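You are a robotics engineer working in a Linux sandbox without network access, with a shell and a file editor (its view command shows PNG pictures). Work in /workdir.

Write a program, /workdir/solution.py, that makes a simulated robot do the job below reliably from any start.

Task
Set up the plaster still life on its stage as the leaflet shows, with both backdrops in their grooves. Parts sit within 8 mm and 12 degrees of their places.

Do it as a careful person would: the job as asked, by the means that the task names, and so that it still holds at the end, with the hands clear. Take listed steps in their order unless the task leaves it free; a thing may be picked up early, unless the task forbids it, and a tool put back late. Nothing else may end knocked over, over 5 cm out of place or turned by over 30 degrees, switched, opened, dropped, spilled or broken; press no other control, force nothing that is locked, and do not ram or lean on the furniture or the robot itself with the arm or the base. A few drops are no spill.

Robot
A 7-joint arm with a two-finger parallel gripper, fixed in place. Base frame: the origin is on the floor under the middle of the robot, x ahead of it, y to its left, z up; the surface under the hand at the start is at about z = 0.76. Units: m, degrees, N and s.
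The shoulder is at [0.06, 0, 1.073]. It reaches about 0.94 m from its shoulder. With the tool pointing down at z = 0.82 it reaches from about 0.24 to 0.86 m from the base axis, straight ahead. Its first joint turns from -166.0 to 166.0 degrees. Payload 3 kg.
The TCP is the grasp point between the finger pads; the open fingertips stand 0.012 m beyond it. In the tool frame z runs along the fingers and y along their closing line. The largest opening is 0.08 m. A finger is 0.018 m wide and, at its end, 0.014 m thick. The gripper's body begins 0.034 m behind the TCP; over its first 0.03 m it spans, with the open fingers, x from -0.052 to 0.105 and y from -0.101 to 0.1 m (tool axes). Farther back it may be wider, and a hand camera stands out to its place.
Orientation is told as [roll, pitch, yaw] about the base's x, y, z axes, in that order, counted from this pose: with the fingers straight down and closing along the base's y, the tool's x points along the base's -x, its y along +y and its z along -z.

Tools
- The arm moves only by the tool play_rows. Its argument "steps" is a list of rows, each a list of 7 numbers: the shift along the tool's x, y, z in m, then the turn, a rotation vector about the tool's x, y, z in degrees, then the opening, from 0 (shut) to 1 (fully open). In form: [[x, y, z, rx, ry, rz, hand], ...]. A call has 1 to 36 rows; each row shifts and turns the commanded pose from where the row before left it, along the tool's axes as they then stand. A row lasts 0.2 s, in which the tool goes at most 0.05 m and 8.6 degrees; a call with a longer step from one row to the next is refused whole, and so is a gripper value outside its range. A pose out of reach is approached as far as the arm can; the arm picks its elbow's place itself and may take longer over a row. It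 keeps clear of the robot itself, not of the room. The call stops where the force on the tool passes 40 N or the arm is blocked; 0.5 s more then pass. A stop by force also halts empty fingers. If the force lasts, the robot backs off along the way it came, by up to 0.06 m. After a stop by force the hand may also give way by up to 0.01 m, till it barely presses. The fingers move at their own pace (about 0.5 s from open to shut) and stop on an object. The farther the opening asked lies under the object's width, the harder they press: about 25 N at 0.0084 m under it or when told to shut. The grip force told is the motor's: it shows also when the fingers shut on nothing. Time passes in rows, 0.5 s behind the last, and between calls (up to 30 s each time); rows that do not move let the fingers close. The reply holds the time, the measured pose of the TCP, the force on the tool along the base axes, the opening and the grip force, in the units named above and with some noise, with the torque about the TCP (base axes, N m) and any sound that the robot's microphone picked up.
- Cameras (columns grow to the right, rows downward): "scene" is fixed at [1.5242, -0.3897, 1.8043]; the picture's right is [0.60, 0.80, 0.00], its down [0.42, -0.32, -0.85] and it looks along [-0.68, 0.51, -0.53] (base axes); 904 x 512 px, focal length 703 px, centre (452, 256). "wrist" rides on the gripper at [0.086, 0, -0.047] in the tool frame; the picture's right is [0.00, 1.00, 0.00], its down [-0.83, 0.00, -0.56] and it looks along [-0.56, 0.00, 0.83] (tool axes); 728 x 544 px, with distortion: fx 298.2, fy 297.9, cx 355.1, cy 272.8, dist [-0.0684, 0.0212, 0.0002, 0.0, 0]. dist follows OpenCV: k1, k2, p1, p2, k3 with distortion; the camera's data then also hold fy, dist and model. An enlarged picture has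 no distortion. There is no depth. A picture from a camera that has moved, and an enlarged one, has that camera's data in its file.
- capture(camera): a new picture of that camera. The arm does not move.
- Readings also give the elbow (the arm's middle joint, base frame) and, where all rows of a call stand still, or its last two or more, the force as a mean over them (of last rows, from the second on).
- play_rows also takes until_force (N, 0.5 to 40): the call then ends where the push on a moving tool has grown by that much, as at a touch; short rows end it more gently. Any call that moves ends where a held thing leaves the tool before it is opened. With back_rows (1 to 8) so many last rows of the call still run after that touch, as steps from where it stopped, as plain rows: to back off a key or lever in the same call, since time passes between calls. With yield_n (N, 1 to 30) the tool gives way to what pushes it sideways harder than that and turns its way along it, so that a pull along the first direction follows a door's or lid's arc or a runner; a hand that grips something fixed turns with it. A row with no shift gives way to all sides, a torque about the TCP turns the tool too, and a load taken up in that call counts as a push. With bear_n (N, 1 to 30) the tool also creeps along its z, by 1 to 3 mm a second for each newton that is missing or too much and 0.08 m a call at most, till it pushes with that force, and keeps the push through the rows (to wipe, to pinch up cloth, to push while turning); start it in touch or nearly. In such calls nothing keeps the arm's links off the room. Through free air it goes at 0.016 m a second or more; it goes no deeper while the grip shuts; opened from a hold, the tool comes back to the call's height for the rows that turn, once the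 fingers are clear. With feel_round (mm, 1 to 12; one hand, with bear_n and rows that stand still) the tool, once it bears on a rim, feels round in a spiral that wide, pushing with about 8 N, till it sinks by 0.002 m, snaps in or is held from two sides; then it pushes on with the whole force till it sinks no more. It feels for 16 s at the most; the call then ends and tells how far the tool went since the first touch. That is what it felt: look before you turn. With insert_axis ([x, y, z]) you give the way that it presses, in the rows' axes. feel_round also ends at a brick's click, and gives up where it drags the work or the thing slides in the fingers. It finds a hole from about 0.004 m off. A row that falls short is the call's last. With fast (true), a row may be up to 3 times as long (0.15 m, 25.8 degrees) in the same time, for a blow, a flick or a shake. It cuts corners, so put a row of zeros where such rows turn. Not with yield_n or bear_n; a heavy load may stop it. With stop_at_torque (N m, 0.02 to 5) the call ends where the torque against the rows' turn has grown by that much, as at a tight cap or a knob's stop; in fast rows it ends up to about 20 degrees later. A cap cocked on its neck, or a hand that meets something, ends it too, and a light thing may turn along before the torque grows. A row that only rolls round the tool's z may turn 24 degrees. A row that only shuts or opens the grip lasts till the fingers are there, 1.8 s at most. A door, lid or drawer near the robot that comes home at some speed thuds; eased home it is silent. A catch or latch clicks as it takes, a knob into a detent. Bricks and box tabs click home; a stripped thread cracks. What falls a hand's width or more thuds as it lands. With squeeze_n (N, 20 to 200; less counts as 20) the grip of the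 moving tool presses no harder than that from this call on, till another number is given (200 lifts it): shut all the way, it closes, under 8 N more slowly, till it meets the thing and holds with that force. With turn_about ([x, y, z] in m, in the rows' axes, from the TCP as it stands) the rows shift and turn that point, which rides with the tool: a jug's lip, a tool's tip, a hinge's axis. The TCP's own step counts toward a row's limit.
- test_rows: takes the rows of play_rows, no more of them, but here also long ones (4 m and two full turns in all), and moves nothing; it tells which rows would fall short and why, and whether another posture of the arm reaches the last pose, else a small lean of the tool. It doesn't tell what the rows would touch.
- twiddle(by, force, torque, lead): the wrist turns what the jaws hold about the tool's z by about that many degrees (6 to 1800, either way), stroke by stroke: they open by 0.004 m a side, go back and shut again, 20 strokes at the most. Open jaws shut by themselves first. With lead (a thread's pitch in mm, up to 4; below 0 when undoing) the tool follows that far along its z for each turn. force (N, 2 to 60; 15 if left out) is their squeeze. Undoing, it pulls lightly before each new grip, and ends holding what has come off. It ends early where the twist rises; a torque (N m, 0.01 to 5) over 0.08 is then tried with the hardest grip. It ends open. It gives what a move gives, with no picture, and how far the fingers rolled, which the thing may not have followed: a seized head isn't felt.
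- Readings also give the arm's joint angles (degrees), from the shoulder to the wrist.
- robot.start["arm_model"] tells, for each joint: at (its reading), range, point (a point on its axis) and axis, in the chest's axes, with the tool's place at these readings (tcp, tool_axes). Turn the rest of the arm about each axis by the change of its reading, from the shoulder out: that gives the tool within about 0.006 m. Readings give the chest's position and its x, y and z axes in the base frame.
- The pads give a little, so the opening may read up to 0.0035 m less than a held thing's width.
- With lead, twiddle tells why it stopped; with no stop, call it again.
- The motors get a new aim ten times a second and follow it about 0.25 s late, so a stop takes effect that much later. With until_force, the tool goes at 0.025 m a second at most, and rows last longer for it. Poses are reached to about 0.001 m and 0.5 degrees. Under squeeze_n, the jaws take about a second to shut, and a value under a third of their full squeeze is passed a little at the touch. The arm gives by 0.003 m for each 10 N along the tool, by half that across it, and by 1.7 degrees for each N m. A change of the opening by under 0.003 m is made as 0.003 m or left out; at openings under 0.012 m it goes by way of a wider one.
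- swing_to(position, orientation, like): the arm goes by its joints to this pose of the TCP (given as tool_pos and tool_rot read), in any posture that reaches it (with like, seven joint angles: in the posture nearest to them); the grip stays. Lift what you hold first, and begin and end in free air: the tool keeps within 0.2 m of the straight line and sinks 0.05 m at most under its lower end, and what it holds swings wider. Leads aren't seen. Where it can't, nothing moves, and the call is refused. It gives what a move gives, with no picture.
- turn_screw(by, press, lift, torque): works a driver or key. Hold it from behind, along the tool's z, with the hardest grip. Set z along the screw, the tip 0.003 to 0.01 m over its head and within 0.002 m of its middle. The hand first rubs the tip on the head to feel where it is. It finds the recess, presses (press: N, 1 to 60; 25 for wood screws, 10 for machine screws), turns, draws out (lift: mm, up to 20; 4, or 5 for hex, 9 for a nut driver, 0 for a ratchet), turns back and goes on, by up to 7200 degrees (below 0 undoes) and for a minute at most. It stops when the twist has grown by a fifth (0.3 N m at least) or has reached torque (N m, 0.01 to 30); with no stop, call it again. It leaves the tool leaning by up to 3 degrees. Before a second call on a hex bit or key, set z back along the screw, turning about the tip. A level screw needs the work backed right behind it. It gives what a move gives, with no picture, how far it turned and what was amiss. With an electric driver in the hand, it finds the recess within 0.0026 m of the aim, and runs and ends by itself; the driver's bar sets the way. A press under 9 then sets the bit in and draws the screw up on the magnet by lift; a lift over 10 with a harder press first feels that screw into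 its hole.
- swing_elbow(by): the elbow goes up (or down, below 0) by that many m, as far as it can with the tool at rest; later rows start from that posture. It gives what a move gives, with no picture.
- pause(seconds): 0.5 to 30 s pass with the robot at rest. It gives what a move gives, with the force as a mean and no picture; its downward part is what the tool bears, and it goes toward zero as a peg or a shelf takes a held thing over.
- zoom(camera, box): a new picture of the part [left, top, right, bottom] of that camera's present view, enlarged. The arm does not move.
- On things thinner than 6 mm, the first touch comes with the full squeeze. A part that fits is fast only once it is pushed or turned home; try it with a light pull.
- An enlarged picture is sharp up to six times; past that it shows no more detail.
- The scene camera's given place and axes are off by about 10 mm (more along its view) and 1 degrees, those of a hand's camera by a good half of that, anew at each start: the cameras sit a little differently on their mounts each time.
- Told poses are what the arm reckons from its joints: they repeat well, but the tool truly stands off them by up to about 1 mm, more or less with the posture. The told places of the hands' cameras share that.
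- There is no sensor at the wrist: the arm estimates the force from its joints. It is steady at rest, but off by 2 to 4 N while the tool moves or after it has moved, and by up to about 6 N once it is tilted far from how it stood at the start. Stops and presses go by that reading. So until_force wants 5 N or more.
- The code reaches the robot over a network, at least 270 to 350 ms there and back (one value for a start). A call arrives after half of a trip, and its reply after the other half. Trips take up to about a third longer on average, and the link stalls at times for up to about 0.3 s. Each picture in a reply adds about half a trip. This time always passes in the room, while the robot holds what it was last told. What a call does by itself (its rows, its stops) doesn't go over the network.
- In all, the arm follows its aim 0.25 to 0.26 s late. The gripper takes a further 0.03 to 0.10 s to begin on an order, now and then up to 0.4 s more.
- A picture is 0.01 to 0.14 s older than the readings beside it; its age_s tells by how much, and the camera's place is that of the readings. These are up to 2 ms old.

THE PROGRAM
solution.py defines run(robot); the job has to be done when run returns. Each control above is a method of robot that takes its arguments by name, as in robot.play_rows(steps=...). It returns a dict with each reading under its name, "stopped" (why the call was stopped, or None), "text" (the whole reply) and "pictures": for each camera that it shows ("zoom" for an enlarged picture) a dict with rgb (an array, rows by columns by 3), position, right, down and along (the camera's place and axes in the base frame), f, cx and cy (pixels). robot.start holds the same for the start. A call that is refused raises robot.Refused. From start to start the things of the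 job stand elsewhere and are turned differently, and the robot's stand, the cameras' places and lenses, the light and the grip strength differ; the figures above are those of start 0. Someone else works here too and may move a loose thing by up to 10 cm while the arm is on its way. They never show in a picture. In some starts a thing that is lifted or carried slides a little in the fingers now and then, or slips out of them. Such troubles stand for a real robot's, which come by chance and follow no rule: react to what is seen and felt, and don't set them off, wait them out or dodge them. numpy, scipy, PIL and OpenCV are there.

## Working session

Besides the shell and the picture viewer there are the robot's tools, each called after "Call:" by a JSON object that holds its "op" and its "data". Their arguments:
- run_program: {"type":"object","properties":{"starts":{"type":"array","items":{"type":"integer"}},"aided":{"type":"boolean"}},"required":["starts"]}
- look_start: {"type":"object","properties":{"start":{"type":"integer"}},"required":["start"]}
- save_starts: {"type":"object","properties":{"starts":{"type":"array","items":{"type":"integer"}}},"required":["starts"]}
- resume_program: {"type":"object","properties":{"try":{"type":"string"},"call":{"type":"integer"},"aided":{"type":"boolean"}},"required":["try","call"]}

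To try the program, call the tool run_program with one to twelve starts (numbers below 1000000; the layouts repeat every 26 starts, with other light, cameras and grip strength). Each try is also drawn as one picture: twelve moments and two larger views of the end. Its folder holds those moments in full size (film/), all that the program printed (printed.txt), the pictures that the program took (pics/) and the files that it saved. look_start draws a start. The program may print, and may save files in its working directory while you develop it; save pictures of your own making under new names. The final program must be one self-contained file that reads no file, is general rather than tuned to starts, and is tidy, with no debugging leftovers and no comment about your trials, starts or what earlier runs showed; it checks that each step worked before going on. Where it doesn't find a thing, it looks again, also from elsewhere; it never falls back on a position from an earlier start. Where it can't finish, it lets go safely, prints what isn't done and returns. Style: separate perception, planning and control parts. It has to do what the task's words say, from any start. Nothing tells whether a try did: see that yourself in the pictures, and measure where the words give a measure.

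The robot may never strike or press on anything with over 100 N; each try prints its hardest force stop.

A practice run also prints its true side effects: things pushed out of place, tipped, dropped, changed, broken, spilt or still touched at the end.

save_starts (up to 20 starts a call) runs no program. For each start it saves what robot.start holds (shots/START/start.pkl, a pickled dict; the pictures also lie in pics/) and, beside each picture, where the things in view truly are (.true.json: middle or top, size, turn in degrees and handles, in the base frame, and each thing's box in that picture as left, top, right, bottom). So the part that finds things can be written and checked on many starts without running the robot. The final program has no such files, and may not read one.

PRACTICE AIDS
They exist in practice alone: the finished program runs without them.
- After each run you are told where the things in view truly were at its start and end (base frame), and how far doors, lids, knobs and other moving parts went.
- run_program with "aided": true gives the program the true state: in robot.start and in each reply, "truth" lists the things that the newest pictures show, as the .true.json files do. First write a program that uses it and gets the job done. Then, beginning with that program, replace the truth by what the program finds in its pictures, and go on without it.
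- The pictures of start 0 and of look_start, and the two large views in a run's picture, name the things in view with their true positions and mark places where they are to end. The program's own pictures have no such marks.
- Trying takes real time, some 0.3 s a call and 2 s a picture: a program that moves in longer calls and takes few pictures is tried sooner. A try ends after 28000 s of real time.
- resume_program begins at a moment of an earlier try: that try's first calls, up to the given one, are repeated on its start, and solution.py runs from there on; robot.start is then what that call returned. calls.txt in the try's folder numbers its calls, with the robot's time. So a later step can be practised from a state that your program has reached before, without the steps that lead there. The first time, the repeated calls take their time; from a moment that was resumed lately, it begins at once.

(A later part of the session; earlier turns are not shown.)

View /workdir/dev/s.png

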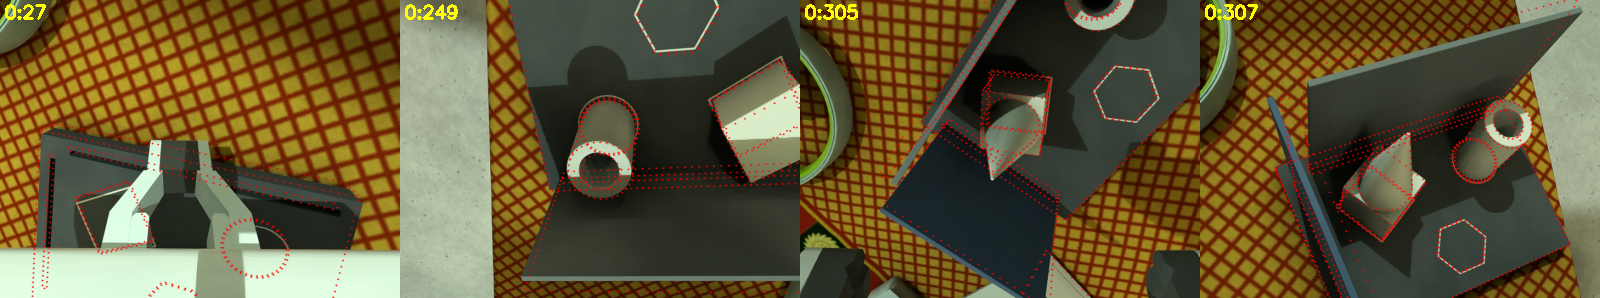

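```bash
cd /workdir; wc -l src/*.py; cat src/10_geometry.py src/15_things.py src/20_vision.py
```

```text
   108 src/10_geometry.py
   137 src/15_things.py
   310 src/20_vision.py
   279 src/30_finding.py
    74 src/40_kinematics.py
   148 src/45_room.py
    66 src/50_grasps.py
   319 src/55_planner.py
   104 src/57_routes.py
   158 src/60_arm.py
   244 src/70_lookout.py
   332 src/80_job.py
  2279 total


# ======================================================================================
# Geometry
# ======================================================================================

UP = np.array([0.0, 0.0, 1.0])
EX, EY, EZ = np.eye(3)


def unit(v):
    v = np.asarray(v, float)
    return v / np.maximum(np.linalg.norm(v, axis=-1, keepdims=True), 1e-12)


def turn(axis, degrees):
    """Rotation matrix (or a stack of them) about an axis."""
    angle = np.radians(np.asarray(degrees, float))[..., None]
    return Rotation.from_rotvec(unit(axis) * angle).as_matrix()


def rotation_vector(R):
    """The axis times the angle (radians) of a rotation matrix, or of each of a stack; for turns short of a half."""
    axis = (R - np.swapaxes(R, -1, -2))[..., [2, 0, 1], [1, 2, 0]] / 2
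    cos = (np.trace(R, axis1=-2, axis2=-1)[..., None] - 1) / 2
    return unit(axis) * np.arctan2(np.linalg.norm(axis, axis=-1, keepdims=True), cos)


def pose(rotation=None, position=(0.0, 0.0, 0.0)):
    """4 x 4 pose (or a stack of them)."""
    rotation = np.eye(3) if rotation is None else np.asarray(rotation, float)
    position = np.asarray(position, float)
    T = np.zeros(np.broadcast_shapes(rotation.shape[:-2], position.shape[:-1]) + (4, 4))
    T[..., :3, :3], T[..., :3, 3], T[..., 3, 3] = rotation, position, 1.0
    return T


def flat_pose(x, y, z, yaw=0.0):
    return pose(turn(UP, yaw), (x, y, z))


def inverse(T):
    Rt = np.swapaxes(T[..., :3, :3], -1, -2)
    return pose(Rt, -(Rt @ T[..., :3, 3:])[..., 0])


def apply(T, points):
    """Points (n, 3), or one point, carried by a pose or by each of a stack of poses."""
    points = np.asarray(points, float)
    if points.ndim == 1:
        return T[..., :3, :3] @ points + T[..., :3, 3]
    return points @ np.swapaxes(T[..., :3, :3], -1, -2) + T[..., None, :3, 3]


def shifted(T, shift):
    """The pose moved by a vector given in base axes."""
    return pose(T[..., :3, :3], T[..., :3, 3] + shift)


def nudge(six):
    """Small pose from a shift and a rotation vector."""
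    return pose(Rotation.from_rotvec(six[3:]).as_matrix(), six[:3])


def yaw_of(T):
    return np.degrees(np.arctan2(T[..., 1, 0], T[..., 0, 0]))


def wrapped(degrees, period=360.0):
    return (degrees + period / 2) % period - period / 2


def angle_between(a, b):
    return np.degrees(np.arccos(np.clip(np.sum(unit(a) * unit(b), -1), -1, 1)))


def pose_gap(A, B):
    """Distance (m) and angle (degrees) between two poses."""
    cos = (np.sum(A[..., :3, :3] * B[..., :3, :3], (-1, -2)) - 1) / 2
    return (np.linalg.norm(A[..., :3, 3] - B[..., :3, 3], axis=-1),
            np.degrees(np.arccos(np.clip(cos, -1, 1))))


def between(A, B, step, step_degrees):
    """Poses on the straight way from A (left out) to B, no farther apart than the steps."""
    distance, angle = pose_gap(A, B)
    n = max(1, int(np.ceil(max(distance / step, angle / step_degrees))))
    share = np.arange(1, n + 1)[:, None] / n
    spin = Rotation.from_matrix(A[:3, :3].T @ B[:3, :3]).as_rotvec()
    return pose(A[:3, :3] @ Rotation.from_rotvec(share * spin).as_matrix(),
                A[:3, 3] + share * (B[:3, 3] - A[:3, 3]))


def axes_from_z(z, x_hint):
    """Rotation with this z axis and its x axis as near to the hint as can be."""
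    z = unit(z)
    y = unit(np.cross(z, x_hint))
    return np.stack([np.cross(y, z), y, np.broadcast_to(z, y.shape)], -1)


def ring(radius, z, n):
    a = np.arange(n) * 2 * np.pi / n
    return np.stack([radius * np.cos(a), radius * np.sin(a), np.full(n, z)], -1)


def grid(*ranges):
    """All combinations of the given values, one to a row."""
    return np.stack(np.meshgrid(*ranges, indexing="ij"), -1).reshape(-1, len(ranges)).astype(float)


# ======================================================================================
# The shapes of the hand and of the things (m)
# ======================================================================================

CORNERS = grid([-1, 1], [-1, 1], [-1, 1])


class Blocks:
    """A set of boxes, each given by its pose and its half sizes."""

    def __init__(self, poses=(), halves=()):
        self.poses, self.halves = np.reshape(poses, (-1, 4, 4)), np.reshape(halves, (-1, 3))

    def __add__(self, other):
        return Blocks(np.concatenate([self.poses, other.poses]), np.concatenate([self.halves, other.halves]))

    def __getitem__(self, which):
        return Blocks(self.poses[which], self.halves[which])

    def moved(self, T):
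        return Blocks(T @ self.poses, self.halves)

    def corners(self):
        return apply(self.poses, CORNERS * self.halves[:, None]).reshape(-1, 3)

    def distance(self, points):
        """From each point to the nearest box; negative inside one."""
        columns = np.reshape(points, (-1, 3)).T.astype(np.float32)
        nearest = np.ones(columns.shape[1], np.float32)
        for T, half in zip(inverse(self.poses).astype(np.float32), self.halves.astype(np.float32)):
            out = np.abs(T[:3, :3] @ columns + T[:3, 3:]) - half[:, None]
            nearest = np.minimum(nearest, np.sqrt((np.maximum(out, 0) ** 2).sum(0)) + np.minimum(out.max(0), 0))
        return nearest.reshape(np.shape(points)[:-1])

    def crossed(self, eye, points):
        """Whether the line of sight to each point passes through a box."""
        columns = (np.reshape(points, (-1, 3)) - eye).T.astype(np.float32)
        hit = np.zeros(columns.shape[1], bool)
        for T, half in zip(inverse(self.poses), self.halves):
            start, way = apply(T, eye), T[:3, :3].astype(np.float32) @ columns + 1e-12
            a, b = ((limit - start).astype(np.float32)[:, None] / way for limit in (-half, half))
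            enter, leave = np.minimum(a, b).max(0), np.maximum(a, b).min(0)
            hit |= (enter < leave) & (enter < 0.995) & (leave > 0)
        return hit.reshape(np.shape(points)[:-1])


def span(x, y, z):
    """The box between these limits, given in mm."""
    limits = np.sort(np.array([x, y, z], float), 1) / 1000
    return Blocks(pose(None, limits.mean(1)), np.diff(limits)[:, 0] / 2)


def slanted(axis, degrees, middle, half):
    """A turned box, given in mm."""
    return Blocks(pose(turn(axis, degrees), np.array(middle) / 1000), np.array(half) / 1000)


FULL_OPENING = 0.08
CAMERA_PLACE = np.array([0.086, 0.0, -0.047])
FINGER_BLOCKS = 6
BLOCKS_IN_VIEW = 7


def hand_blocks(opening):
    """The hand in the tool frame: fingers first, then its body, its camera and the wrist."""
    blocks = Blocks()
    for side in (1, -1):
        pad = opening * 500
        blocks += span((-9, 9), (side * pad, side * (pad + 14.5)), (-7, 12))
        blocks += slanted(EX, side * 31, (0, side * (pad + 15), -15), (10, 5.5, 13))
        blocks += span((-10.5, 10.5), (side * (pad + 10), side * (pad + 26.5)), (-34, -24))
    return (blocks + span((-19, 19), (-101, 101), (-62, -34)) + span((-23, 23), (-101, 106), (-112, -62))
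            + span((-53, -19), (-17, 17), (-80, -43)) + slanted(EY, -34, (92, 0, -62), (14, 14, 18))
            + slanted(EY, -21, (55, 0, -83), (36, 6, 6)) + span((-42, 42), (-90, 46), (-160, -104)))


def rectangle(half_x, half_y, z=0.0):
    return np.array([[half_x, half_y, z], [-half_x, half_y, z], [-half_x, -half_y, z], [half_x, -half_y, z]])


TABLE = 0.76

# The frames of the stage and of the cast board lie in the middle of their tops.
STAGE = span((-120, 120), (-85, 85), (-18, 0))
BOARD = span((-160, 160), (-95, 95), (-16, 0))
STAGE_TOP = TABLE + 0.018
BOARD_TOP = TABLE + 0.016
BASES = {"stage": STAGE, "board": BOARD}
GROOVE_DEPTH = 0.012
GROOVE_HALF_WIDTH = 0.0023
GROOVE_END_PLAY = 0.0007
LINE_HALF_WIDTH = 0.0007
BOARD_POCKET = np.array([0.12, -0.047, 0.0])
MARKS = {"cube": flat_pose(-0.0481, 0.0229, 0, 30), "tube": flat_pose(0.0621, 0.0289, 0),
         "prism": flat_pose(0.012, -0.0442, 0)}

# The leaflet's frame lies in the middle of its foot; the sheet leans back along y.
LEAFLET_LEAN = 28.0
LEAFLET_SHEET = slanted(EX, -LEAFLET_LEAN, turn(EX, -LEAFLET_LEAN) @ [0, 1, 148.5], (210, 1, 148.5))
LEAFLET = slanted(EX, -LEAFLET_LEAN, turn(EX, -LEAFLET_LEAN) @ [0, 20, 148.5], (210, 20, 148.5))

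# A backdrop's frame lies in its middle, with x along its width and z along its height.
Backdrop = namedtuple("Backdrop", "half material on_stage on_board")
BACKDROPS = {
    "wide backdrop": Backdrop(np.array([0.1, 0.002, 0.07]), "grey",
                              flat_pose(0.0081, 0.0749, 0.058), flat_pose(-0.045, 0.076, 0.058)),
    "narrow backdrop": Backdrop(np.array([0.065, 0.002, 0.07]), "navy",
                                flat_pose(-0.108, 0.0009, 0.058, 90), flat_pose(0.078, 0.038, 0.058)),
}

# A plaster part's frame lies half way up its axis, z.
BALL_RADIUS = 0.022
BORE_RADIUS = 0.013
VERTICES = {
    "cube": CORNERS * 0.024,
    "tube": np.vstack([ring(0.021, 0.034, 32), ring(0.021, -0.034, 32)]),
    "cone": np.vstack([ring(0.022, -0.04, 32), [[0, 0, 0.04]]]),
    "ball": np.vstack([ring(BALL_RADIUS * np.cos(a), BALL_RADIUS * np.sin(a), 16)
                       for a in np.radians(np.arange(-90, 91, 22.5))]),
    "prism": np.vstack([ring(0.024, 0.026, 6), ring(0.024, -0.026, 6)]),
}
PARTS = tuple(VERTICES)
HALF_HEIGHT = {**{name: v[:, 2].max() for name, v in VERTICES.items()},
               **{name: backdrop.half[2] for name, backdrop in BACKDROPS.items()}}

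# Where each thing belongs in the stage's frame, in the order of the leaflet's steps.
PLACES = {
    **{name: backdrop.on_stage for name, backdrop in BACKDROPS.items()},
    "cube": shifted(MARKS["cube"], 0.024 * UP),
    "tube": shifted(MARKS["tube"], 0.034 * UP),
    "cone": shifted(MARKS["cube"], 0.088 * UP),
    "ball": shifted(MARKS["tube"], (0.068 + np.sqrt(BALL_RADIUS ** 2 - BORE_RADIUS ** 2)) * UP),
    "prism": shifted(MARKS["prism"], 0.026 * UP),
}
RESTS_ON = {"cone": "cube", "ball": "tube"}


# ======================================================================================
# Perception: pictures, and fitting the edges of a known shape to them
# ======================================================================================

def ramp(x, zero, one):
    return np.clip((x - zero) / (one - zero), 0, 1)


def told_pose(picture):
    axes = np.stack([picture["right"], picture["down"], picture["along"]], 1)
    return pose(Rotation.from_matrix(axes).as_matrix(), picture["position"])


class Camera:
    """What is learnt about the hand camera.

    Its told poses are the tool's pose times the mount, plus a shift in base axes; truly it sits off
    the mount by the error. Neutral is the warmth of white, level the brightness of the stage."""

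    def __init__(self, picture, tool):
        told = told_pose(picture)
        self.mount = pose(tool[:3, :3].T @ told[:3, :3], CAMERA_PLACE)
        self.shift = told[:3, 3] - apply(tool, CAMERA_PLACE)
        self.error = np.eye(4)
        self.neutral, self.level = 0.1, 70.0
        self.f, self.centre = picture["f"], np.array([picture["cx"], picture["cy"]])
        self.size = np.array(picture["rgb"].shape[1::-1])

    def learn_mount(self, views):
        """Tells the mount from the shift, given views with the tool turned in different ways."""
        A = np.vstack([np.hstack([v.tool[:3, :3], np.eye(3)]) for v in views] + [0.3 * np.eye(3, 6)])
        b = np.concatenate([v.told[:3, 3] - v.tool[:3, 3] for v in views] + [0.3 * CAMERA_PLACE])
        place, self.shift = np.split(np.linalg.lstsq(A, b, rcond=None)[0], 2)
        spin = Rotation.from_matrix([v.tool[:3, :3].T @ v.told[:3, :3] for v in views]).mean()
        self.mount = pose(spin.as_matrix(), place)


class View:
    """One picture of the hand camera, freed of distortion, with the hand masked out."""

    def __init__(self, picture, camera, tool, opening):
        self.camera, self.tool = camera, tool
        self.f, self.centre = picture["f"], np.array([picture["cx"], picture["cy"]])
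        self.told = told_pose(picture)
        rgb = picture["rgb"]
        if np.any(picture.get("dist", 0)):
            ideal = np.array([[self.f, 0, self.centre[0]], [0, self.f, self.centre[1]], [0, 0, 1]])
            real = ideal.copy()
            real[1, 1] = picture.get("fy", self.f)
            rgb = cv2.undistort(rgb, real, np.asarray(picture["dist"], float), None, ideal)
        self.rgb = rgb
        self.clear = self._outside_hand(opening)
        self._layers = {}

    @property
    def pose(self):
        return shifted(self.told, -self.camera.shift) @ self.camera.error

    @property
    def tool_then(self):
        """The tool's pose at the moment of the picture."""
        return shifted(self.told, -self.camera.shift) @ inverse(self.camera.mount)

    @property
    def eye(self):
        return self.pose[:3, 3]

    def project(self, points):
        T = self.pose
        local = (points - T[:3, 3]) @ T[:3, :3]
        return self.centre + self.f * local[..., :2] / np.maximum(local[..., 2:], 1e-3)

    def _outside_hand(self, opening):
        mask = np.ones(self.rgb.shape[:2], np.uint8)
        blocks = hand_blocks(opening)
        for k in range(BLOCKS_IN_VIEW):
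            corners = apply(self.tool @ blocks.poses[k], CORNERS * (blocks.halves[k] + 0.002))
            pixels = np.clip(self.project(corners), -20000, 20000).astype(np.int32)
            cv2.fillConvexPoly(mask, cv2.convexHull(pixels), 0)
        return mask

    def colour_terms(self):
        """Smoothed picture, its warmth (log of red over blue) and its brightness."""
        smooth = cv2.GaussianBlur(self.rgb.astype(np.float32), (0, 0), 0.7)
        return smooth, np.log((smooth[..., 0] + 6) / (smooth[..., 2] + 6)), smooth.mean(2)

    def layer(self, material):
        """Red, green, blue and how much each pixel looks like the material."""
        key = (material, self.camera.neutral)
        if key not in self._layers:
            smooth, warmth, light = self.colour_terms()
            likeness = MATERIALS[material](warmth - self.camera.neutral, light / self.camera.level)
            if len(self._layers) > 2:
                self._layers.pop(next(iter(self._layers)))
            self._layers[key] = np.dstack([smooth, likeness]).astype(np.float32)
        return self._layers[key]

    def sample(self, image, points):
        """The image's values where the points appear; zero outside of it."""
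        pixels = self.project(points).reshape(-1, 2).astype(np.float32)
        padded = np.zeros((len(pixels) // 1024 + 1, 1024, 2), np.float32)
        padded.reshape(-1, 2)[:len(pixels)] = pixels
        values = cv2.remap(image, padded, None, cv2.INTER_LINEAR)
        return values.reshape((-1,) + image.shape[2:])[:len(pixels)].reshape(points.shape[:-1] + image.shape[2:])

    def sees(self, points, screens=None):
        """Which points lie in the picture, behind neither the hand nor any of the screens."""
        seen = self.sample(self.clear, points) > 0
        if screens is not None:
            seen &= ~screens.crossed(self.eye, points)
        return seen

    def likeness(self, material, points):
        return self.sample(self.layer(material), points)[..., 3]


def printed(warm, light):
    """Colourless and full of fine detail."""
    plain = ramp(np.abs(warm), 0.35, 0.2)
    detail = np.abs(light - cv2.GaussianBlur(light, (0, 0), 2.5)) * cv2.erode(plain, np.ones((5, 5)))
    return plain * ramp(cv2.GaussianBlur(detail, (0, 0), 6), 0.03, 0.08)


def plaster(warm, light):
    """Light and colourless; in the shade it is dimmer and a little warmer."""
    bright = ramp(light * np.exp(3.5 * np.clip(warm, -0.15, 0.12)), 0.85, 1.1)
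    return bright * ramp(warm, 0.31, 0.2) * ramp(warm, -0.3, -0.2)


def unshaded(warm, light):
    """The warmth that a dark surface would have outside of the shade."""
    return warm + 0.2 * np.log(np.clip(light, 0.3, 1.0))


MATERIALS = {
    "print": printed,
    "cloth": lambda warm, light: ramp(warm, 0.6, 0.9),
    "wood": lambda warm, light: ramp(warm, 0.14, 0.26) * ramp(warm, 0.8, 0.6),
    "plaster": plaster,
    "lit plaster": lambda warm, light: plaster(warm, light) * (0.4 + 0.6 * ramp(light, 1.2, 1.7)),
    "slate": lambda warm, light: ramp(unshaded(warm, light), 0.15, 0) * ramp(warm, -0.5, -0.35) * ramp(light, 1.7, 1.3),
    "navy": lambda warm, light: ramp(warm, -0.2, -0.33),
    "grey": lambda warm, light: ramp(unshaded(warm, light), 0.28, 0.16) * ramp(warm, -0.32, -0.2) * ramp(light, 2, 1.5),
    "paper": lambda warm, light: ramp(warm, 0.3, 0.18) * ramp(warm, -0.3, -0.15) * ramp(light, 0.9, 1.3),
}

SMOOTH, SHARP, PAINTED = range(3)


class Outline:
    """Points along a shape's edges, each with its direction and the normals of its two faces.

    For a painted edge the second normal points from its light side to its dark side."""

    def __init__(self, material, spacing):
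        self.material, self.spacing = material, spacing
        self.rows = np.zeros((0, 14))

    def add_edge(self, a, b, normal, other, kind):
        a, b = np.asarray(a, float), np.asarray(b, float)
        length = np.linalg.norm(b - a)
        n = max(1, int(round(length / self.spacing)))
        points = a + (np.arange(n)[:, None] + 0.5) / n * (b - a)
        rest = np.concatenate([unit(b - a), normal, other, [length / n, kind]])
        self.rows = np.vstack([self.rows, np.hstack([points, np.tile(rest, (n, 1))])])

    def add_solid(self, vertices, creases=True):
        """A convex body; without creases, only its silhouette counts."""
        hull = ConvexHull(vertices)
        normals = hull.equations[:, :3]
        for i, neighbours in enumerate(hull.neighbors):
            for k, j in enumerate(neighbours):
                bend = angle_between(normals[i], normals[j])
                if i < j and bend > 0.5:
                    a, b = vertices[np.delete(hull.simplices[i], k)]
                    self.add_edge(a, b, normals[i], normals[j], SHARP if creases and bend > 25 else SMOOTH)
        return self

    def add_patch(self, corners, normal, dark):
        """A flat polygon that is darker, or lighter, than what lies round it."""
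        for a, b in zip(corners, np.roll(corners, -1, 0)):
            out = unit(np.cross(b - a, normal))
            out *= np.sign(out @ (a - corners.mean(0)))
            self.add_edge(a, b, normal, -out if dark else out, PAINTED)
        return self

    def visible(self, T, eye):
        """The edge points that show from the eye, for a stack of poses.

        Gives each one's pose number, place, normal across the line of sight, length and kind;
        points on the silhouette count as SMOOTH."""
        rows, kind = self.rows, self.rows[:, 13]
        sight = apply(inverse(T), eye)[:, None] - rows[:, :3]
        front = np.sum(sight * rows[:, 6:9], -1) > 0
        other = np.sum(sight * rows[:, 9:12], -1) > 0
        rim = (front != other) & (kind != PAINTED)
        k, i = np.nonzero(rim | (front & ((kind == PAINTED) | (other & (kind == SHARP)))))
        across = np.cross(rows[i, 3:6], unit(sight[k, i]))
        length = rows[i, 12] * np.linalg.norm(across, axis=1)
        out = rows[i, 9:12] + rows[i, 6:9] * (kind[i, None] != PAINTED)
        across = unit(across) * np.where(np.sum(across * out, 1, keepdims=True) < 0, -1, 1)
        R = T[k, :3, :3]
        return (k, np.einsum("nij,nj->ni", R, rows[i, :3]) + T[k, :3, 3], np.einsum("nij,nj->ni", R, across),
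                length, np.where(rim[k, i], SMOOTH, kind[i]))


class BallOutline:
    """The silhouette of a ball."""

    material = "plaster"

    def __init__(self, radius):
        self.radius, self.circle = radius, ring(1.0, 0.0, 40)

    def visible(self, T, eye):
        sight = eye - T[:, :3, 3]
        sin = self.radius / np.linalg.norm(sight, axis=1)[:, None, None]
        frame = pose(axes_from_z(sight, [0.6, 0.8, 0.0]))
        normals = (apply(frame, self.circle) * np.sqrt(1 - np.minimum(sin, 1) ** 2) + sin * unit(sight)[:, None])
        k = np.repeat(np.arange(len(T)), len(self.circle))
        normals = normals.reshape(-1, 3)
        length = np.full(len(k), 2 * np.pi * self.radius / len(self.circle))
        return k, T[k, :3, 3] + self.radius * normals, normals, length, np.full(len(k), SMOOTH)


Matches = namedtuple("Matches", "pose_number point normal length offset strength")


def match_edges(view, outline, T, reach, screens=None):
    """For each visible edge point, how far across it the picture shows that edge, and how clearly."""
    found = outline.visible(T, view.eye)
    seen = view.sees(found[1], screens)
    k, points, normals, length, kind = (a[seen] for a in found)
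    if len(k) == 0:
        return Matches(k, points, normals, length, length, length)
    pixel = np.median((points - view.eye) @ view.pose[:3, 2]) / view.f
    step = max(reach / 8, 0.8 * pixel)
    n = max(2, int(np.ceil(reach / step)))
    offsets = np.arange(-n - 3, n + 4) * step
    profile = view.sample(view.layer(outline.material), points[:, None] + offsets[:, None] * normals[:, None])
    colour, likeness = profile[..., :3], profile[..., 3]
    drop = colour[:, 1:-3] - colour[:, 3:-1]
    change = np.sqrt(np.einsum("nkc,nkc->nk", drop, drop) / 3)
    painted = kind == PAINTED
    change[painted] = np.maximum(drop[painted].mean(2), 0)
    left, middle, right = change[:, :-2], change[:, 1:-1], change[:, 2:]
    contrast = middle / (colour[:, 3:-3, 1] + 25)
    inside, outside = likeness[:, :-6], likeness[:, 6:]
    fits = np.where((kind == SMOOTH)[:, None], inside * (1 - 0.25 * outside), 0.8 * np.minimum(inside, outside))
    fits[painted] = 1
    strength = fits * contrast ** 2 / (contrast ** 2 + 0.005) * ((middle >= left) & (middle > right))
    liking = strength * np.sqrt(np.minimum(contrast, 0.4)) * np.exp(-(offsets[3:-3] / (n * step)) ** 2)
    best = (np.arange(len(k)), liking.argmax(1))
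    bend = np.minimum(left[best] - 2 * middle[best] + right[best], -1e-6)
    offset = offsets[3:-3][best[1]] + step * np.clip(0.5 * (left[best] - right[best]) / bend, -0.5, 0.5)
    return Matches(k, points, normals, length, offset, strength[best])


FREE = np.eye(6)
ON_LEVEL = FREE[[0, 1, 5]]


def fit_poses(outlines, T, views, reaches, freedom=FREE, screens=None):
    """Moves each of a stack of poses till the edges of a thing's outlines lie on those in the views.

    The rows of freedom are the shifts and turns (base axes, about the shape's middle) allowed."""
    T = np.array(T).reshape(-1, 4, 4)
    damping = freedom @ np.diag([1e-3] * 3 + [2e-6] * 3) @ freedom.T
    for reach in reaches:
        each = [match_edges(view, outline, T, reach, screens) for view in views for outline in outlines]
        m = Matches(*map(np.concatenate, zip(*each)))
        k = m.pose_number
        J = np.hstack([m.normal, np.cross(m.point - T[k, :3, 3], m.normal)]) @ freedom.T
        summing = csr_matrix((m.length * m.strength, (k, np.arange(len(k)))), (len(T), len(k)))
        move = np.zeros((len(T), len(freedom)))
        for scale in (0.6 * reach, 0.3 * reach, 0.2 * reach):
            miss = m.offset - np.sum(J * move[k], 1)
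            Jw = J / (1 + (miss[:, None] / scale) ** 2)
            normal = summing @ (Jw[:, :, None] * J[:, None]).reshape(len(k), len(freedom) ** 2)
            right = summing @ (Jw * m.offset[:, None])
            move = np.linalg.solve(normal.reshape(-1, *damping.shape) + damping, right[..., None])[..., 0]
        move = move @ freedom
        T = pose(Rotation.from_rotvec(move[:, 3:]).as_matrix() @ T[:, :3, :3], T[:, :3, 3] + move[:, :3])
    return T


def edge_support(outlines, T, views, tolerance=0.001, screens=None):
    """For each pose, the share (0 to 1) of the thing's visible edges that the views bear out."""
    T = np.reshape(T, (-1, 4, 4))
    borne, total = np.zeros(len(T)), np.full(len(T), 0.02)
    for view, outline in product(views, outlines):
        slack = max(tolerance, np.linalg.norm(T[0, :3, 3] - view.eye) / view.f)
        m = match_edges(view, outline, T, 2 * slack, screens)
        borne += np.bincount(m.pose_number, m.length * m.strength * np.exp(-0.5 * (m.offset / slack) ** 2), len(T))
        total += np.bincount(m.pose_number, m.length, len(T))
    return borne / total


def best_fit(outlines, T, views, reaches, freedom=FREE, screens=None):
    """Fits many first guesses, dropping the worse ones on the way; gives the best and its support."""
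    T = np.reshape(T, (-1, 4, 4))
    for i in range(0, len(reaches), 2):
        T = fit_poses(outlines, T, views, reaches[i:i + 2], freedom, screens)
        tolerance = max(0.001, reaches[i:i + 2][-1] / 4)
        support = edge_support(outlines, T, views, tolerance, screens)
        order = np.argsort(-support)
        T = T[order[:max(2, len(T) // 3)]]
    return T[0], support[order[0]]
```

```bash
cd /workdir; cat src/30_finding.py src/40_kinematics.py
```

```text
# ======================================================================================
# Perception: finding the things
# ======================================================================================

COARSE = (0.02, 0.015, 0.01, 0.007, 0.004, 0.003, 0.002, 0.002)
FINE = (0.005, 0.003, 0.002, 0.0015)


def make_outlines():
    stage = Outline("slate", 0.005).add_solid(STAGE.corners())
    for backdrop in BACKDROPS.values():
        slot = rectangle(backdrop.half[0] + GROOVE_END_PLAY, GROOVE_HALF_WIDTH, -backdrop.on_stage[2, 3])
        stage.add_patch(apply(backdrop.on_stage, slot), UP, dark=True)
    for out in (LINE_HALF_WIDTH, -LINE_HALF_WIDTH):
        for name, corners in (("cube", rectangle(0.0259 + out, 0.0259 + out)), ("tube", ring(0.023 + out, 0, 36)),
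                              ("prism", ring(0.0261 + out / np.cos(np.pi / 6), 0, 6))):
            stage.add_patch(apply(MARKS[name], corners), UP, dark=out < 0)
    outlines = {"stage": stage, "board": Outline("wood", 0.01).add_solid(BOARD.corners()),
                "leaflet": Outline("paper", 0.01).add_solid(LEAFLET_SHEET.corners()),
                "ball": BallOutline(BALL_RADIUS)}
    for name, backdrop in BACKDROPS.items():
        outlines[name] = Outline(backdrop.material, 0.006).add_solid(CORNERS * backdrop.half, creases=False)
    for name in ("cube", "tube", "cone", "prism"):
        outlines[name] = Outline("plaster", 0.006 if name in ("cube", "prism") else 0.009).add_solid(VERTICES[name])
    for z in (1, -1):
        outlines["tube"].add_patch(ring(BORE_RADIUS, z * HALF_HEIGHT["tube"], 20), z * UP, dark=True)
    return {name: [outline] for name, outline in outlines.items()}


OUTLINES = make_outlines()


def backdrop_in(base, name):
    """A backdrop's pose in the frame of the stage or of the cast board."""
    return BACKDROPS[name].on_stage if base == "stage" else BACKDROPS[name].on_board


def gauge_colours(camera, view):
    """First guess of the colour cast and the gain, from the light things in a wide picture."""
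    _, warmth, light = view.colour_terms()
    bright = (light > np.percentile(light, 60)) & (warmth < 0.7) & (view.clear > 0)
    camera.neutral = float(np.median(warmth[bright])) - 0.06
    camera.level = 0.5 * float(np.percentile(light, 90))


def gauge_colours_on_stage(camera, stage, views):
    """The colour cast and the gain, from the stage's own colour."""
    points = apply(stage, grid(np.linspace(-0.09, 0.1, 12), np.linspace(-0.07, 0.06, 9), [0]))
    warmth, light = zip(*([np.median(v.sample(term, points)[v.sees(points)]) for term in v.colour_terms()[1:]]
                          for v in views if v.sees(points).any()))
    camera.neutral, camera.level = float(np.median(warmth)) + 0.15, float(np.median(light))


def search_level(views, probes, height, count):
    """The likeliest poses of a thing that stands level, anywhere within the arm's reach.

    A probe is a material and the points of the thing's frame where it should show."""
    cell, size, border = 0.01, 220, 45
    xy = (grid(np.arange(size), np.arange(size)) - size / 2) * cell
    maps = {}
    for material, points in probes:
        for z in np.unique(points[:, 2].round(3)):
            plane = np.column_stack([xy, np.full(len(xy), height + z)])
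            seen = np.array([v.sees(plane) for v in views])
            likeness = np.array([v.likeness(material, plane) for v in views])
            mean = (likeness * seen).sum(0) / np.maximum(seen.sum(0), 1)
            maps[material, z] = np.pad(mean.reshape(size, size).astype(np.float32), border)
    yaws = np.arange(0, 360, 6.0)
    scores = np.ones((len(yaws), size, size), np.float32)
    for score, yaw in zip(scores, yaws):
        for material, points in probes:
            cells = np.round(points @ turn(UP, yaw).T / cell).astype(int) + border
            score *= 0.1 + sum(maps[material, z][i:i + size, j:j + size]
                               for (i, j, _), z in zip(cells, points[:, 2].round(3))) / len(points)
    peaks = np.flatnonzero(scores == ndimage.maximum_filter(scores, 7, mode="wrap"))
    turns, cells = np.divmod(peaks[np.argsort(-scores.ravel()[peaks])[:count]], size * size)
    return pose(turn(UP, yaws[turns]), np.column_stack([xy[cells], np.full(len(cells), height)]))


def slab_probes(material, half_x, half_y):
    inside = grid(np.linspace(-1, 1, 7) * (half_x - 0.012), np.linspace(-1, 1, 5) * (half_y - 0.012), [0])
    around = grid(np.linspace(-1, 1, 9), np.linspace(-1, 1, 7), [0])
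    around = around[np.abs(around).max(1) == 1] * [half_x + 0.015, half_y + 0.015, 0]
    return [(material, inside), ("cloth", around)]


def jolts(shift, yaws=(0,)):
    """Small level moves, to start a fit from."""
    moves = grid([0, -shift, shift], [0, -shift, shift], [0], yaws)
    return pose(turn(UP, moves[:, 3]), moves[:, :3])


def find_base(base, standing, views, screens=None, near=None):
    """The stage or the cast board, with the named backdrops in it: anywhere, and also round where it is expected."""
    outlines = OUTLINES[base]
    probes = slab_probes(outlines[0].material, *BASES[base].halves[0, :2])
    for name in standing:
        half, material, T = BACKDROPS[name].half, BACKDROPS[name].material, backdrop_in(base, name)
        probes.append((material, apply(T, grid(np.linspace(-0.7, 0.7, 5), [0], [-0.4, 0.1, 0.6]) * half)))
        outlines = outlines + [Outline(material, 0.01).add_solid(apply(T, CORNERS * half), creases=False)]
    guesses = search_level(views, probes, TABLE + 2 * BASES[base].halves[0, 2], 8)
    guesses = [guesses, guesses @ pose(turn(UP, 180)), guesses[:3, None] @ jolts(0.015, [-5, 5])]
    if near is not None:
        guesses.append(near @ jolts(0.025))
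    guesses = np.concatenate([np.reshape(T, (-1, 4, 4)) for T in guesses])
    if near is not None:
        guesses = guesses[pose_gap(guesses, near)[1] < 100]
    return best_fit(outlines, guesses, views, COARSE, ON_LEVEL, screens)


def find_leaflet(views):
    lean = turn(EX, -LEAFLET_LEAN)
    sheet = grid(np.linspace(-0.19, 0.19, 9), [0], [0.03, 0.09, 0.15, 0.21, 0.27]) @ lean.T
    around = np.vstack([grid(np.linspace(-0.2, 0.2, 9), [0], [-0.02, 0.325]),
                        grid([-0.235, 0.235], [0], [0.03, 0.09, 0.15, 0.21, 0.27])]) @ lean.T
    guesses = search_level(views, [("print", sheet), ("cloth", around)], TABLE, 12)
    return best_fit(OUTLINES["leaflet"], guesses, views, (0.04, 0.03) + COARSE, ON_LEVEL)


def fit_in_slot(name, slot, views, screens):
    """A backdrop that stands in a groove, where it can only slide and lean a little; and its support."""
    along = slot[:3, 0]
    lean = np.concatenate([np.cross(along, 0.06 * UP), along])
    guesses = slot @ pose(turn(EX, [-2, 0, 2]), [[0, 0.002, 0], [0, 0, 0], [0, -0.002, 0]])
    return best_fit(OUTLINES[name], guesses, views, FINE, np.array([np.append(along, np.zeros(3)), lean]), screens)


def backdrop_fill(name, T, views, screens):
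    """The share of a backdrop's face that shows its colour."""
    face = apply(T, grid(np.linspace(-0.9, 0.9, 9), [0], np.linspace(-0.7, 0.9, 7)) * BACKDROPS[name].half)
    return np.concatenate([v.likeness(BACKDROPS[name].material, face)[v.sees(face, screens)] for v in views] + [[0]]).mean()


def follow_backdrop(name, T, slots, views, screens):
    """Fits a backdrop that should be near this pose; gives its pose and support.

    If it looks seated in one of the slots, it is given upright, however it leans in the groove's play."""
    cocked = [pose(turn(EY, angle), (0, 0, 0.006 * np.abs(np.sign(angle)))) for angle in (-5, 0, 5)]
    guesses = T @ np.array(cocked)[:, None] @ pose(turn(EX, [-2, 2]), [[0, 0.002, 0], [0, -0.002, 0]])
    fit, support = best_fit(OUTLINES[name], guesses, views, COARSE[3:], FREE, screens)
    upright = fit
    for slot in slots:
        if np.linalg.norm((slot - fit)[:3, 3]) < 0.03:
            seated, seated_support = fit_in_slot(name, slot, views, screens)
            along = (inverse(slot) @ seated)[0, 3]
            trace("seat", name, support, seated_support, (inverse(slot) @ fit)[:3, 3] * 1000, pose_gap(slot, fit)[1], along * 1000)
            if seated_support > 0.8 * support and abs(along) < 0.004:
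                fit, support, upright = seated, seated_support, slot @ pose(None, along * EX)
    return upright, support * ramp(backdrop_fill(name, fit, views, screens), 0.45, 0.75)


def calibrate(camera, stage, views):
    """Finds the error of the camera's mount from several views of the stage; gives its pose and support."""
    camera.learn_mount(views)
    outlines = OUTLINES["stage"]
    sightings = []
    for view in views:
        T, _ = best_fit(outlines, stage @ jolts(0.014), [view], COARSE[1:5], FREE[[0, 1, 2, 5]])
        T, support = best_fit(outlines, T, [view], COARSE[3:] + (0.001,))
        if support > 0.45:
            sightings.append((view, inverse(view.pose) @ T))
    if len(sightings) < 4:
        return stage, 0.0
    for scale in (0.02, 0.004, 0.001, 0.0004, 0.0004):
        rows, offsets, weights = [], [], []
        for view, sighting in sightings:
            seen = view.pose @ sighting
            m = match_edges(view, outlines[0], seen[None], 0.001)
            expected = apply(stage @ inverse(seen), m.point)
            R = view.pose[:3, :3]
            of_stage = np.hstack([m.normal, np.cross(expected - stage[:3, 3], m.normal)]) @ ON_LEVEL.T
            rows.append(np.hstack([of_stage, -m.normal @ R, -np.cross(m.point - view.eye, m.normal) @ R]))
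            offsets.append(m.offset + np.sum((m.point - expected) * m.normal, 1))
            weights.append(m.length * m.strength)
        J, offset, weight = map(np.concatenate, (rows, offsets, weights))
        Jw = J * (weight / (1 + (offset / scale) ** 2))[:, None]
        move = np.linalg.solve(Jw.T @ J + np.diag([1e-4, 1e-4, 1e-6] + [3e-4] * 3 + [1e-5] * 3), Jw.T @ offset)
        stage = pose(turn(UP, np.degrees(move[2])) @ stage[:3, :3], stage[:3, 3] + [move[0], move[1], 0])
        camera.error = camera.error @ nudge(move[3:])
    return stage, edge_support(outlines, stage, views)[0]


def plaster_spots(views, centre, radius, screens, solids):
    """Places near the centre where every view shows a patch of plaster with something else round it; best first."""
    cell = 0.006
    steps = np.arange(-radius, radius, cell)
    heights = TABLE + np.array([0.02, 0.034, 0.048, 0.07, 0.09])
    points = grid(centre[0] + steps, centre[1] + steps, heights)
    cores, contrasts = [], []
    for view in views:
        scale = view.f / max((np.append(centre[:2], BOARD_TOP) - view.eye) @ view.pose[:3, 2], 0.1)
        bore = cv2.getStructuringElement(cv2.MORPH_ELLIPSE, (int(BORE_RADIUS * scale) * 2 + 3,) * 2)
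        white = view.layer("lit plaster")[..., 3]
        white = cv2.morphologyEx(cv2.medianBlur(white, 5), cv2.MORPH_CLOSE, bore)
        core = view.sample(cv2.GaussianBlur(white, (0, 0), 0.007 * scale), points)
        wide = view.sample(cv2.blur(white, (int(0.1 * scale),) * 2), points)
        seen = view.sees(points, screens)
        cores.append(np.where(seen, core, np.nan))
        contrasts.append(np.where(seen, core - wide, np.nan))
    seen = np.isfinite(cores).sum(0)
    core = np.nansum(cores, 0) / np.maximum(seen, 1)
    score = core ** 3 * np.nansum(contrasts, 0) / (seen + 1) * (solids.distance(points) > 0.012)
    score = score.reshape(len(steps), len(steps), len(heights))
    peaks = np.flatnonzero((score == ndimage.maximum_filter(score, (9, 9, 7))) & (score > 0.03))
    return points[peaks[np.argsort(-score.ravel()[peaks])]]


def leaning(tilt, count):
    """Rotations that lean the z axis by this much, toward evenly spread sides."""
    return turn(UP, np.arange(count) * 360 / count) @ turn(EY, tilt)


def spun(rotations, degrees):
    return np.concatenate([rotations @ turn(UP, d) for d in degrees])


ATTITUDES = {
    "cube": np.concatenate([spun(leaning(0, 1), (0, 22, 45, 67)), spun(leaning(24, 8), (0, 30, 60))]),
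    "tube": np.concatenate([leaning(0, 1), leaning(25, 6), leaning(55, 10), leaning(90, 16)[:8]]),
    "cone": np.concatenate([leaning(0, 1), leaning(25, 8), leaning(65, 8), leaning(105, 14)]),
    "ball": leaning(0, 1),
    "prism": spun(np.concatenate([leaning(0, 1), leaning(25, 6), leaning(90, 16)[:8]]), (0, 30)),
}


def surface_points(vertices):
    """Points spread over a part's surface, drawn in a little."""
    hull, spread = ConvexHull(vertices), np.random.default_rng(0)
    faces = vertices[hull.simplices]
    areas = np.linalg.norm(np.cross(faces[:, 1] - faces[:, 0], faces[:, 2] - faces[:, 0]), axis=1)
    faces = faces[spread.choice(len(faces), 300, p=areas / areas.sum())]
    points = np.sum(faces * spread.dirichlet([1, 1, 1], len(faces))[..., None], 1)
    return points - 0.003 * unit(points - points.mean(0))


BODIES = {name: surface_points(vertices) for name, vertices in VERTICES.items()}


def shown(name, T, views, screens):
    """How many views' worth of a thing's edges lie in the open."""
    total = 0.0
    for view in views:
        _, points, _, length, _ = OUTLINES[name][0].visible(T[None], view.eye)
        total += length @ view.sees(points, screens) / length.sum()
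    return total


def plaster_support(name, T, views, screens, solids):
    """How well a part at this pose is borne out: by its edges, by plaster all over it, and by resting on something."""
    body = apply(T, BODIES[name])
    filled = np.concatenate([v.likeness("plaster", body)[v.sees(body, screens)] for v in views] + [[0.0]]).mean()
    gap = solids.distance(apply(T, VERTICES[name])).min()
    edges = edge_support(OUTLINES[name], T, views, 0.001, screens)[0]
    return edges * ramp(filled, 0.45, 0.85) * ramp(gap, 0.012, 0.004) * ramp(gap, -0.014, -0.006)


def identify_part(spot, views, screens, solids):
    """The part, lying any way, that fits a spot of plaster best: its name, pose and support."""
    fits = []
    for name, R in ATTITUDES.items():
        T, _ = best_fit(OUTLINES[name], pose(R, spot - R @ BODIES[name].mean(0)), views, COARSE, FREE, screens)
        seen = ramp(shown(name, T, views, screens), 0.7, 1.7)
        fits.append((name, T, seen * plaster_support(name, T, views, screens, solids)))
    return max(fits, key=lambda fit: fit[2])


def follow_part(name, T, views, screens, solids, freedom=FREE):
    """Fits a part that should be near this pose; gives its pose and support."""
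    guesses = shifted(T, jolts(0.006)[:, :3, 3])
    T, _ = best_fit(OUTLINES[name], guesses, views, COARSE[3:] + (0.0015,), freedom, screens)
    return T, plaster_support(name, T, views, screens, solids)


def shows_cloth(view, points):
    """Whether the view shows the table's cloth at each of the points."""
    red, green, blue = np.log(view.sample(cv2.GaussianBlur(view.rgb, (0, 0), view.f / 130), points) + 6.0).T
    return view.sees(points) & (green - blue > 0.45) & (red - green > 0.1) & (red - green < 0.8)


# ======================================================================================
# Planning: the arm's kinematics
# ======================================================================================

STRETCHED_ELBOW = 32.0


class Kinematics:
    """Forward and inverse kinematics of the arm, for many poses at once."""

    def __init__(self, start):
        model = start["arm_model"]
        chest = pose(np.array(start["chest axes"]).T, start["chest position"])
        self.at = np.array(model["at"])
        self.low, self.high = np.array(model["range"]).T
        self.points = apply(chest, model["point"])
        self.axes = unit(np.array(model["axis"]) @ chest[:3, :3].T)
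        tool_axes = Rotation.from_matrix(np.array(model["tool_axes"]).T).as_matrix()
        self.tool = chest @ pose(tool_axes, model["tcp"])
        self.shoulder = self.points[1]
        self.cross = np.array([np.cross(np.eye(3), a) for a in self.axes])

    def outward(self, points):
        """The level direction from the shoulder to each point."""
        return unit((points - self.shoulder) * [1, 1, 0])

    def forward(self, q):
        """Tool poses, joint points and joint axes for joint angles (n, 7)."""
        angle = np.radians(np.atleast_2d(q) - self.at)
        sin, cos = np.sin(angle)[..., None, None], np.cos(angle)[..., None, None]
        turns = np.eye(3) + sin * self.cross + (1 - cos) * (self.cross @ self.cross)
        moves = pose(turns, self.points - (turns @ self.points[..., None])[..., 0])
        for i in range(1, 7):
            moves[:, i] = moves[:, i - 1] @ moves[:, i]
        points, axes = ((moves[..., :3, :3] @ vectors[..., None])[..., 0] for vectors in (self.points, self.axes))
        return moves[:, -1] @ self.tool, points + moves[..., :3, 3], axes

    def _first_guess(self, T):
        out = T[:, :3, 3] - 0.2 * T[:, :3, 2] - self.shoulder
        q = np.tile([0.0, 20.0, 0.0, 100.0, 0.0, 60.0, 0.0], (len(T), 1))
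        q[:, 0] = np.degrees(np.arctan2(out[:, 1], out[:, 0]))
        rest = np.swapaxes(self.forward(q)[0][:, :3, :3], 1, 2) @ T[:, :3, :3]
        q[:, 6] = np.degrees(np.arctan2(rest[:, 1, 0] - rest[:, 0, 1], rest[:, 0, 0] + rest[:, 1, 1]))
        return q

    def solve(self, T, guess=None):
        """Elbow-up joint angles for the poses, and the degrees to spare at the tightest joint.

        The spare is negative where a pose is out of reach."""
        T = T.reshape(-1, 4, 4)
        q = self._first_guess(T) if guess is None else np.array(np.broadcast_to(guess, (len(T), 7)))
        low, high = self.low.copy(), self.high
        low[3] = STRETCHED_ELBOW
        for step in range(16):
            now, points, axes = self.forward(q)
            spin = rotation_vector(T[:, :3, :3] @ np.swapaxes(now[:, :3, :3], 1, 2))
            error = np.hstack([T[:, :3, 3] - now[:, :3, 3], 0.3 * spin])[..., None]
            Jt = np.concatenate([np.cross(axes, now[:, None, :3, 3] - points), 0.3 * axes], 2)
            J = np.swapaxes(Jt, 1, 2)
            wish = np.zeros((len(T), 7, 1))
            if step < 11:
                wish[:, 2, 0] = -0.5 * np.radians(q[:, 2])
            dq = wish + Jt @ np.linalg.solve(J @ Jt + 2e-4 * np.eye(6), error - J @ wish)
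            dq = np.degrees(dq[..., 0])
            q += dq * np.minimum(1, 25 / np.maximum(np.abs(dq).max(1, keepdims=True), 1e-9))
            q[:, :6] = np.clip(q[:, :6], low[:6], high[:6])
        middle = (low[6] + high[6]) / 2
        if guess is None:
            q[:, 6] = middle + wrapped(q[:, 6] - middle)
        spare = np.minimum(q - low, high - q).min(1)
        miss = np.linalg.norm(error[..., 0], axis=1)
        return q, np.where(miss < 0.001, spare, -1000 * miss)
```

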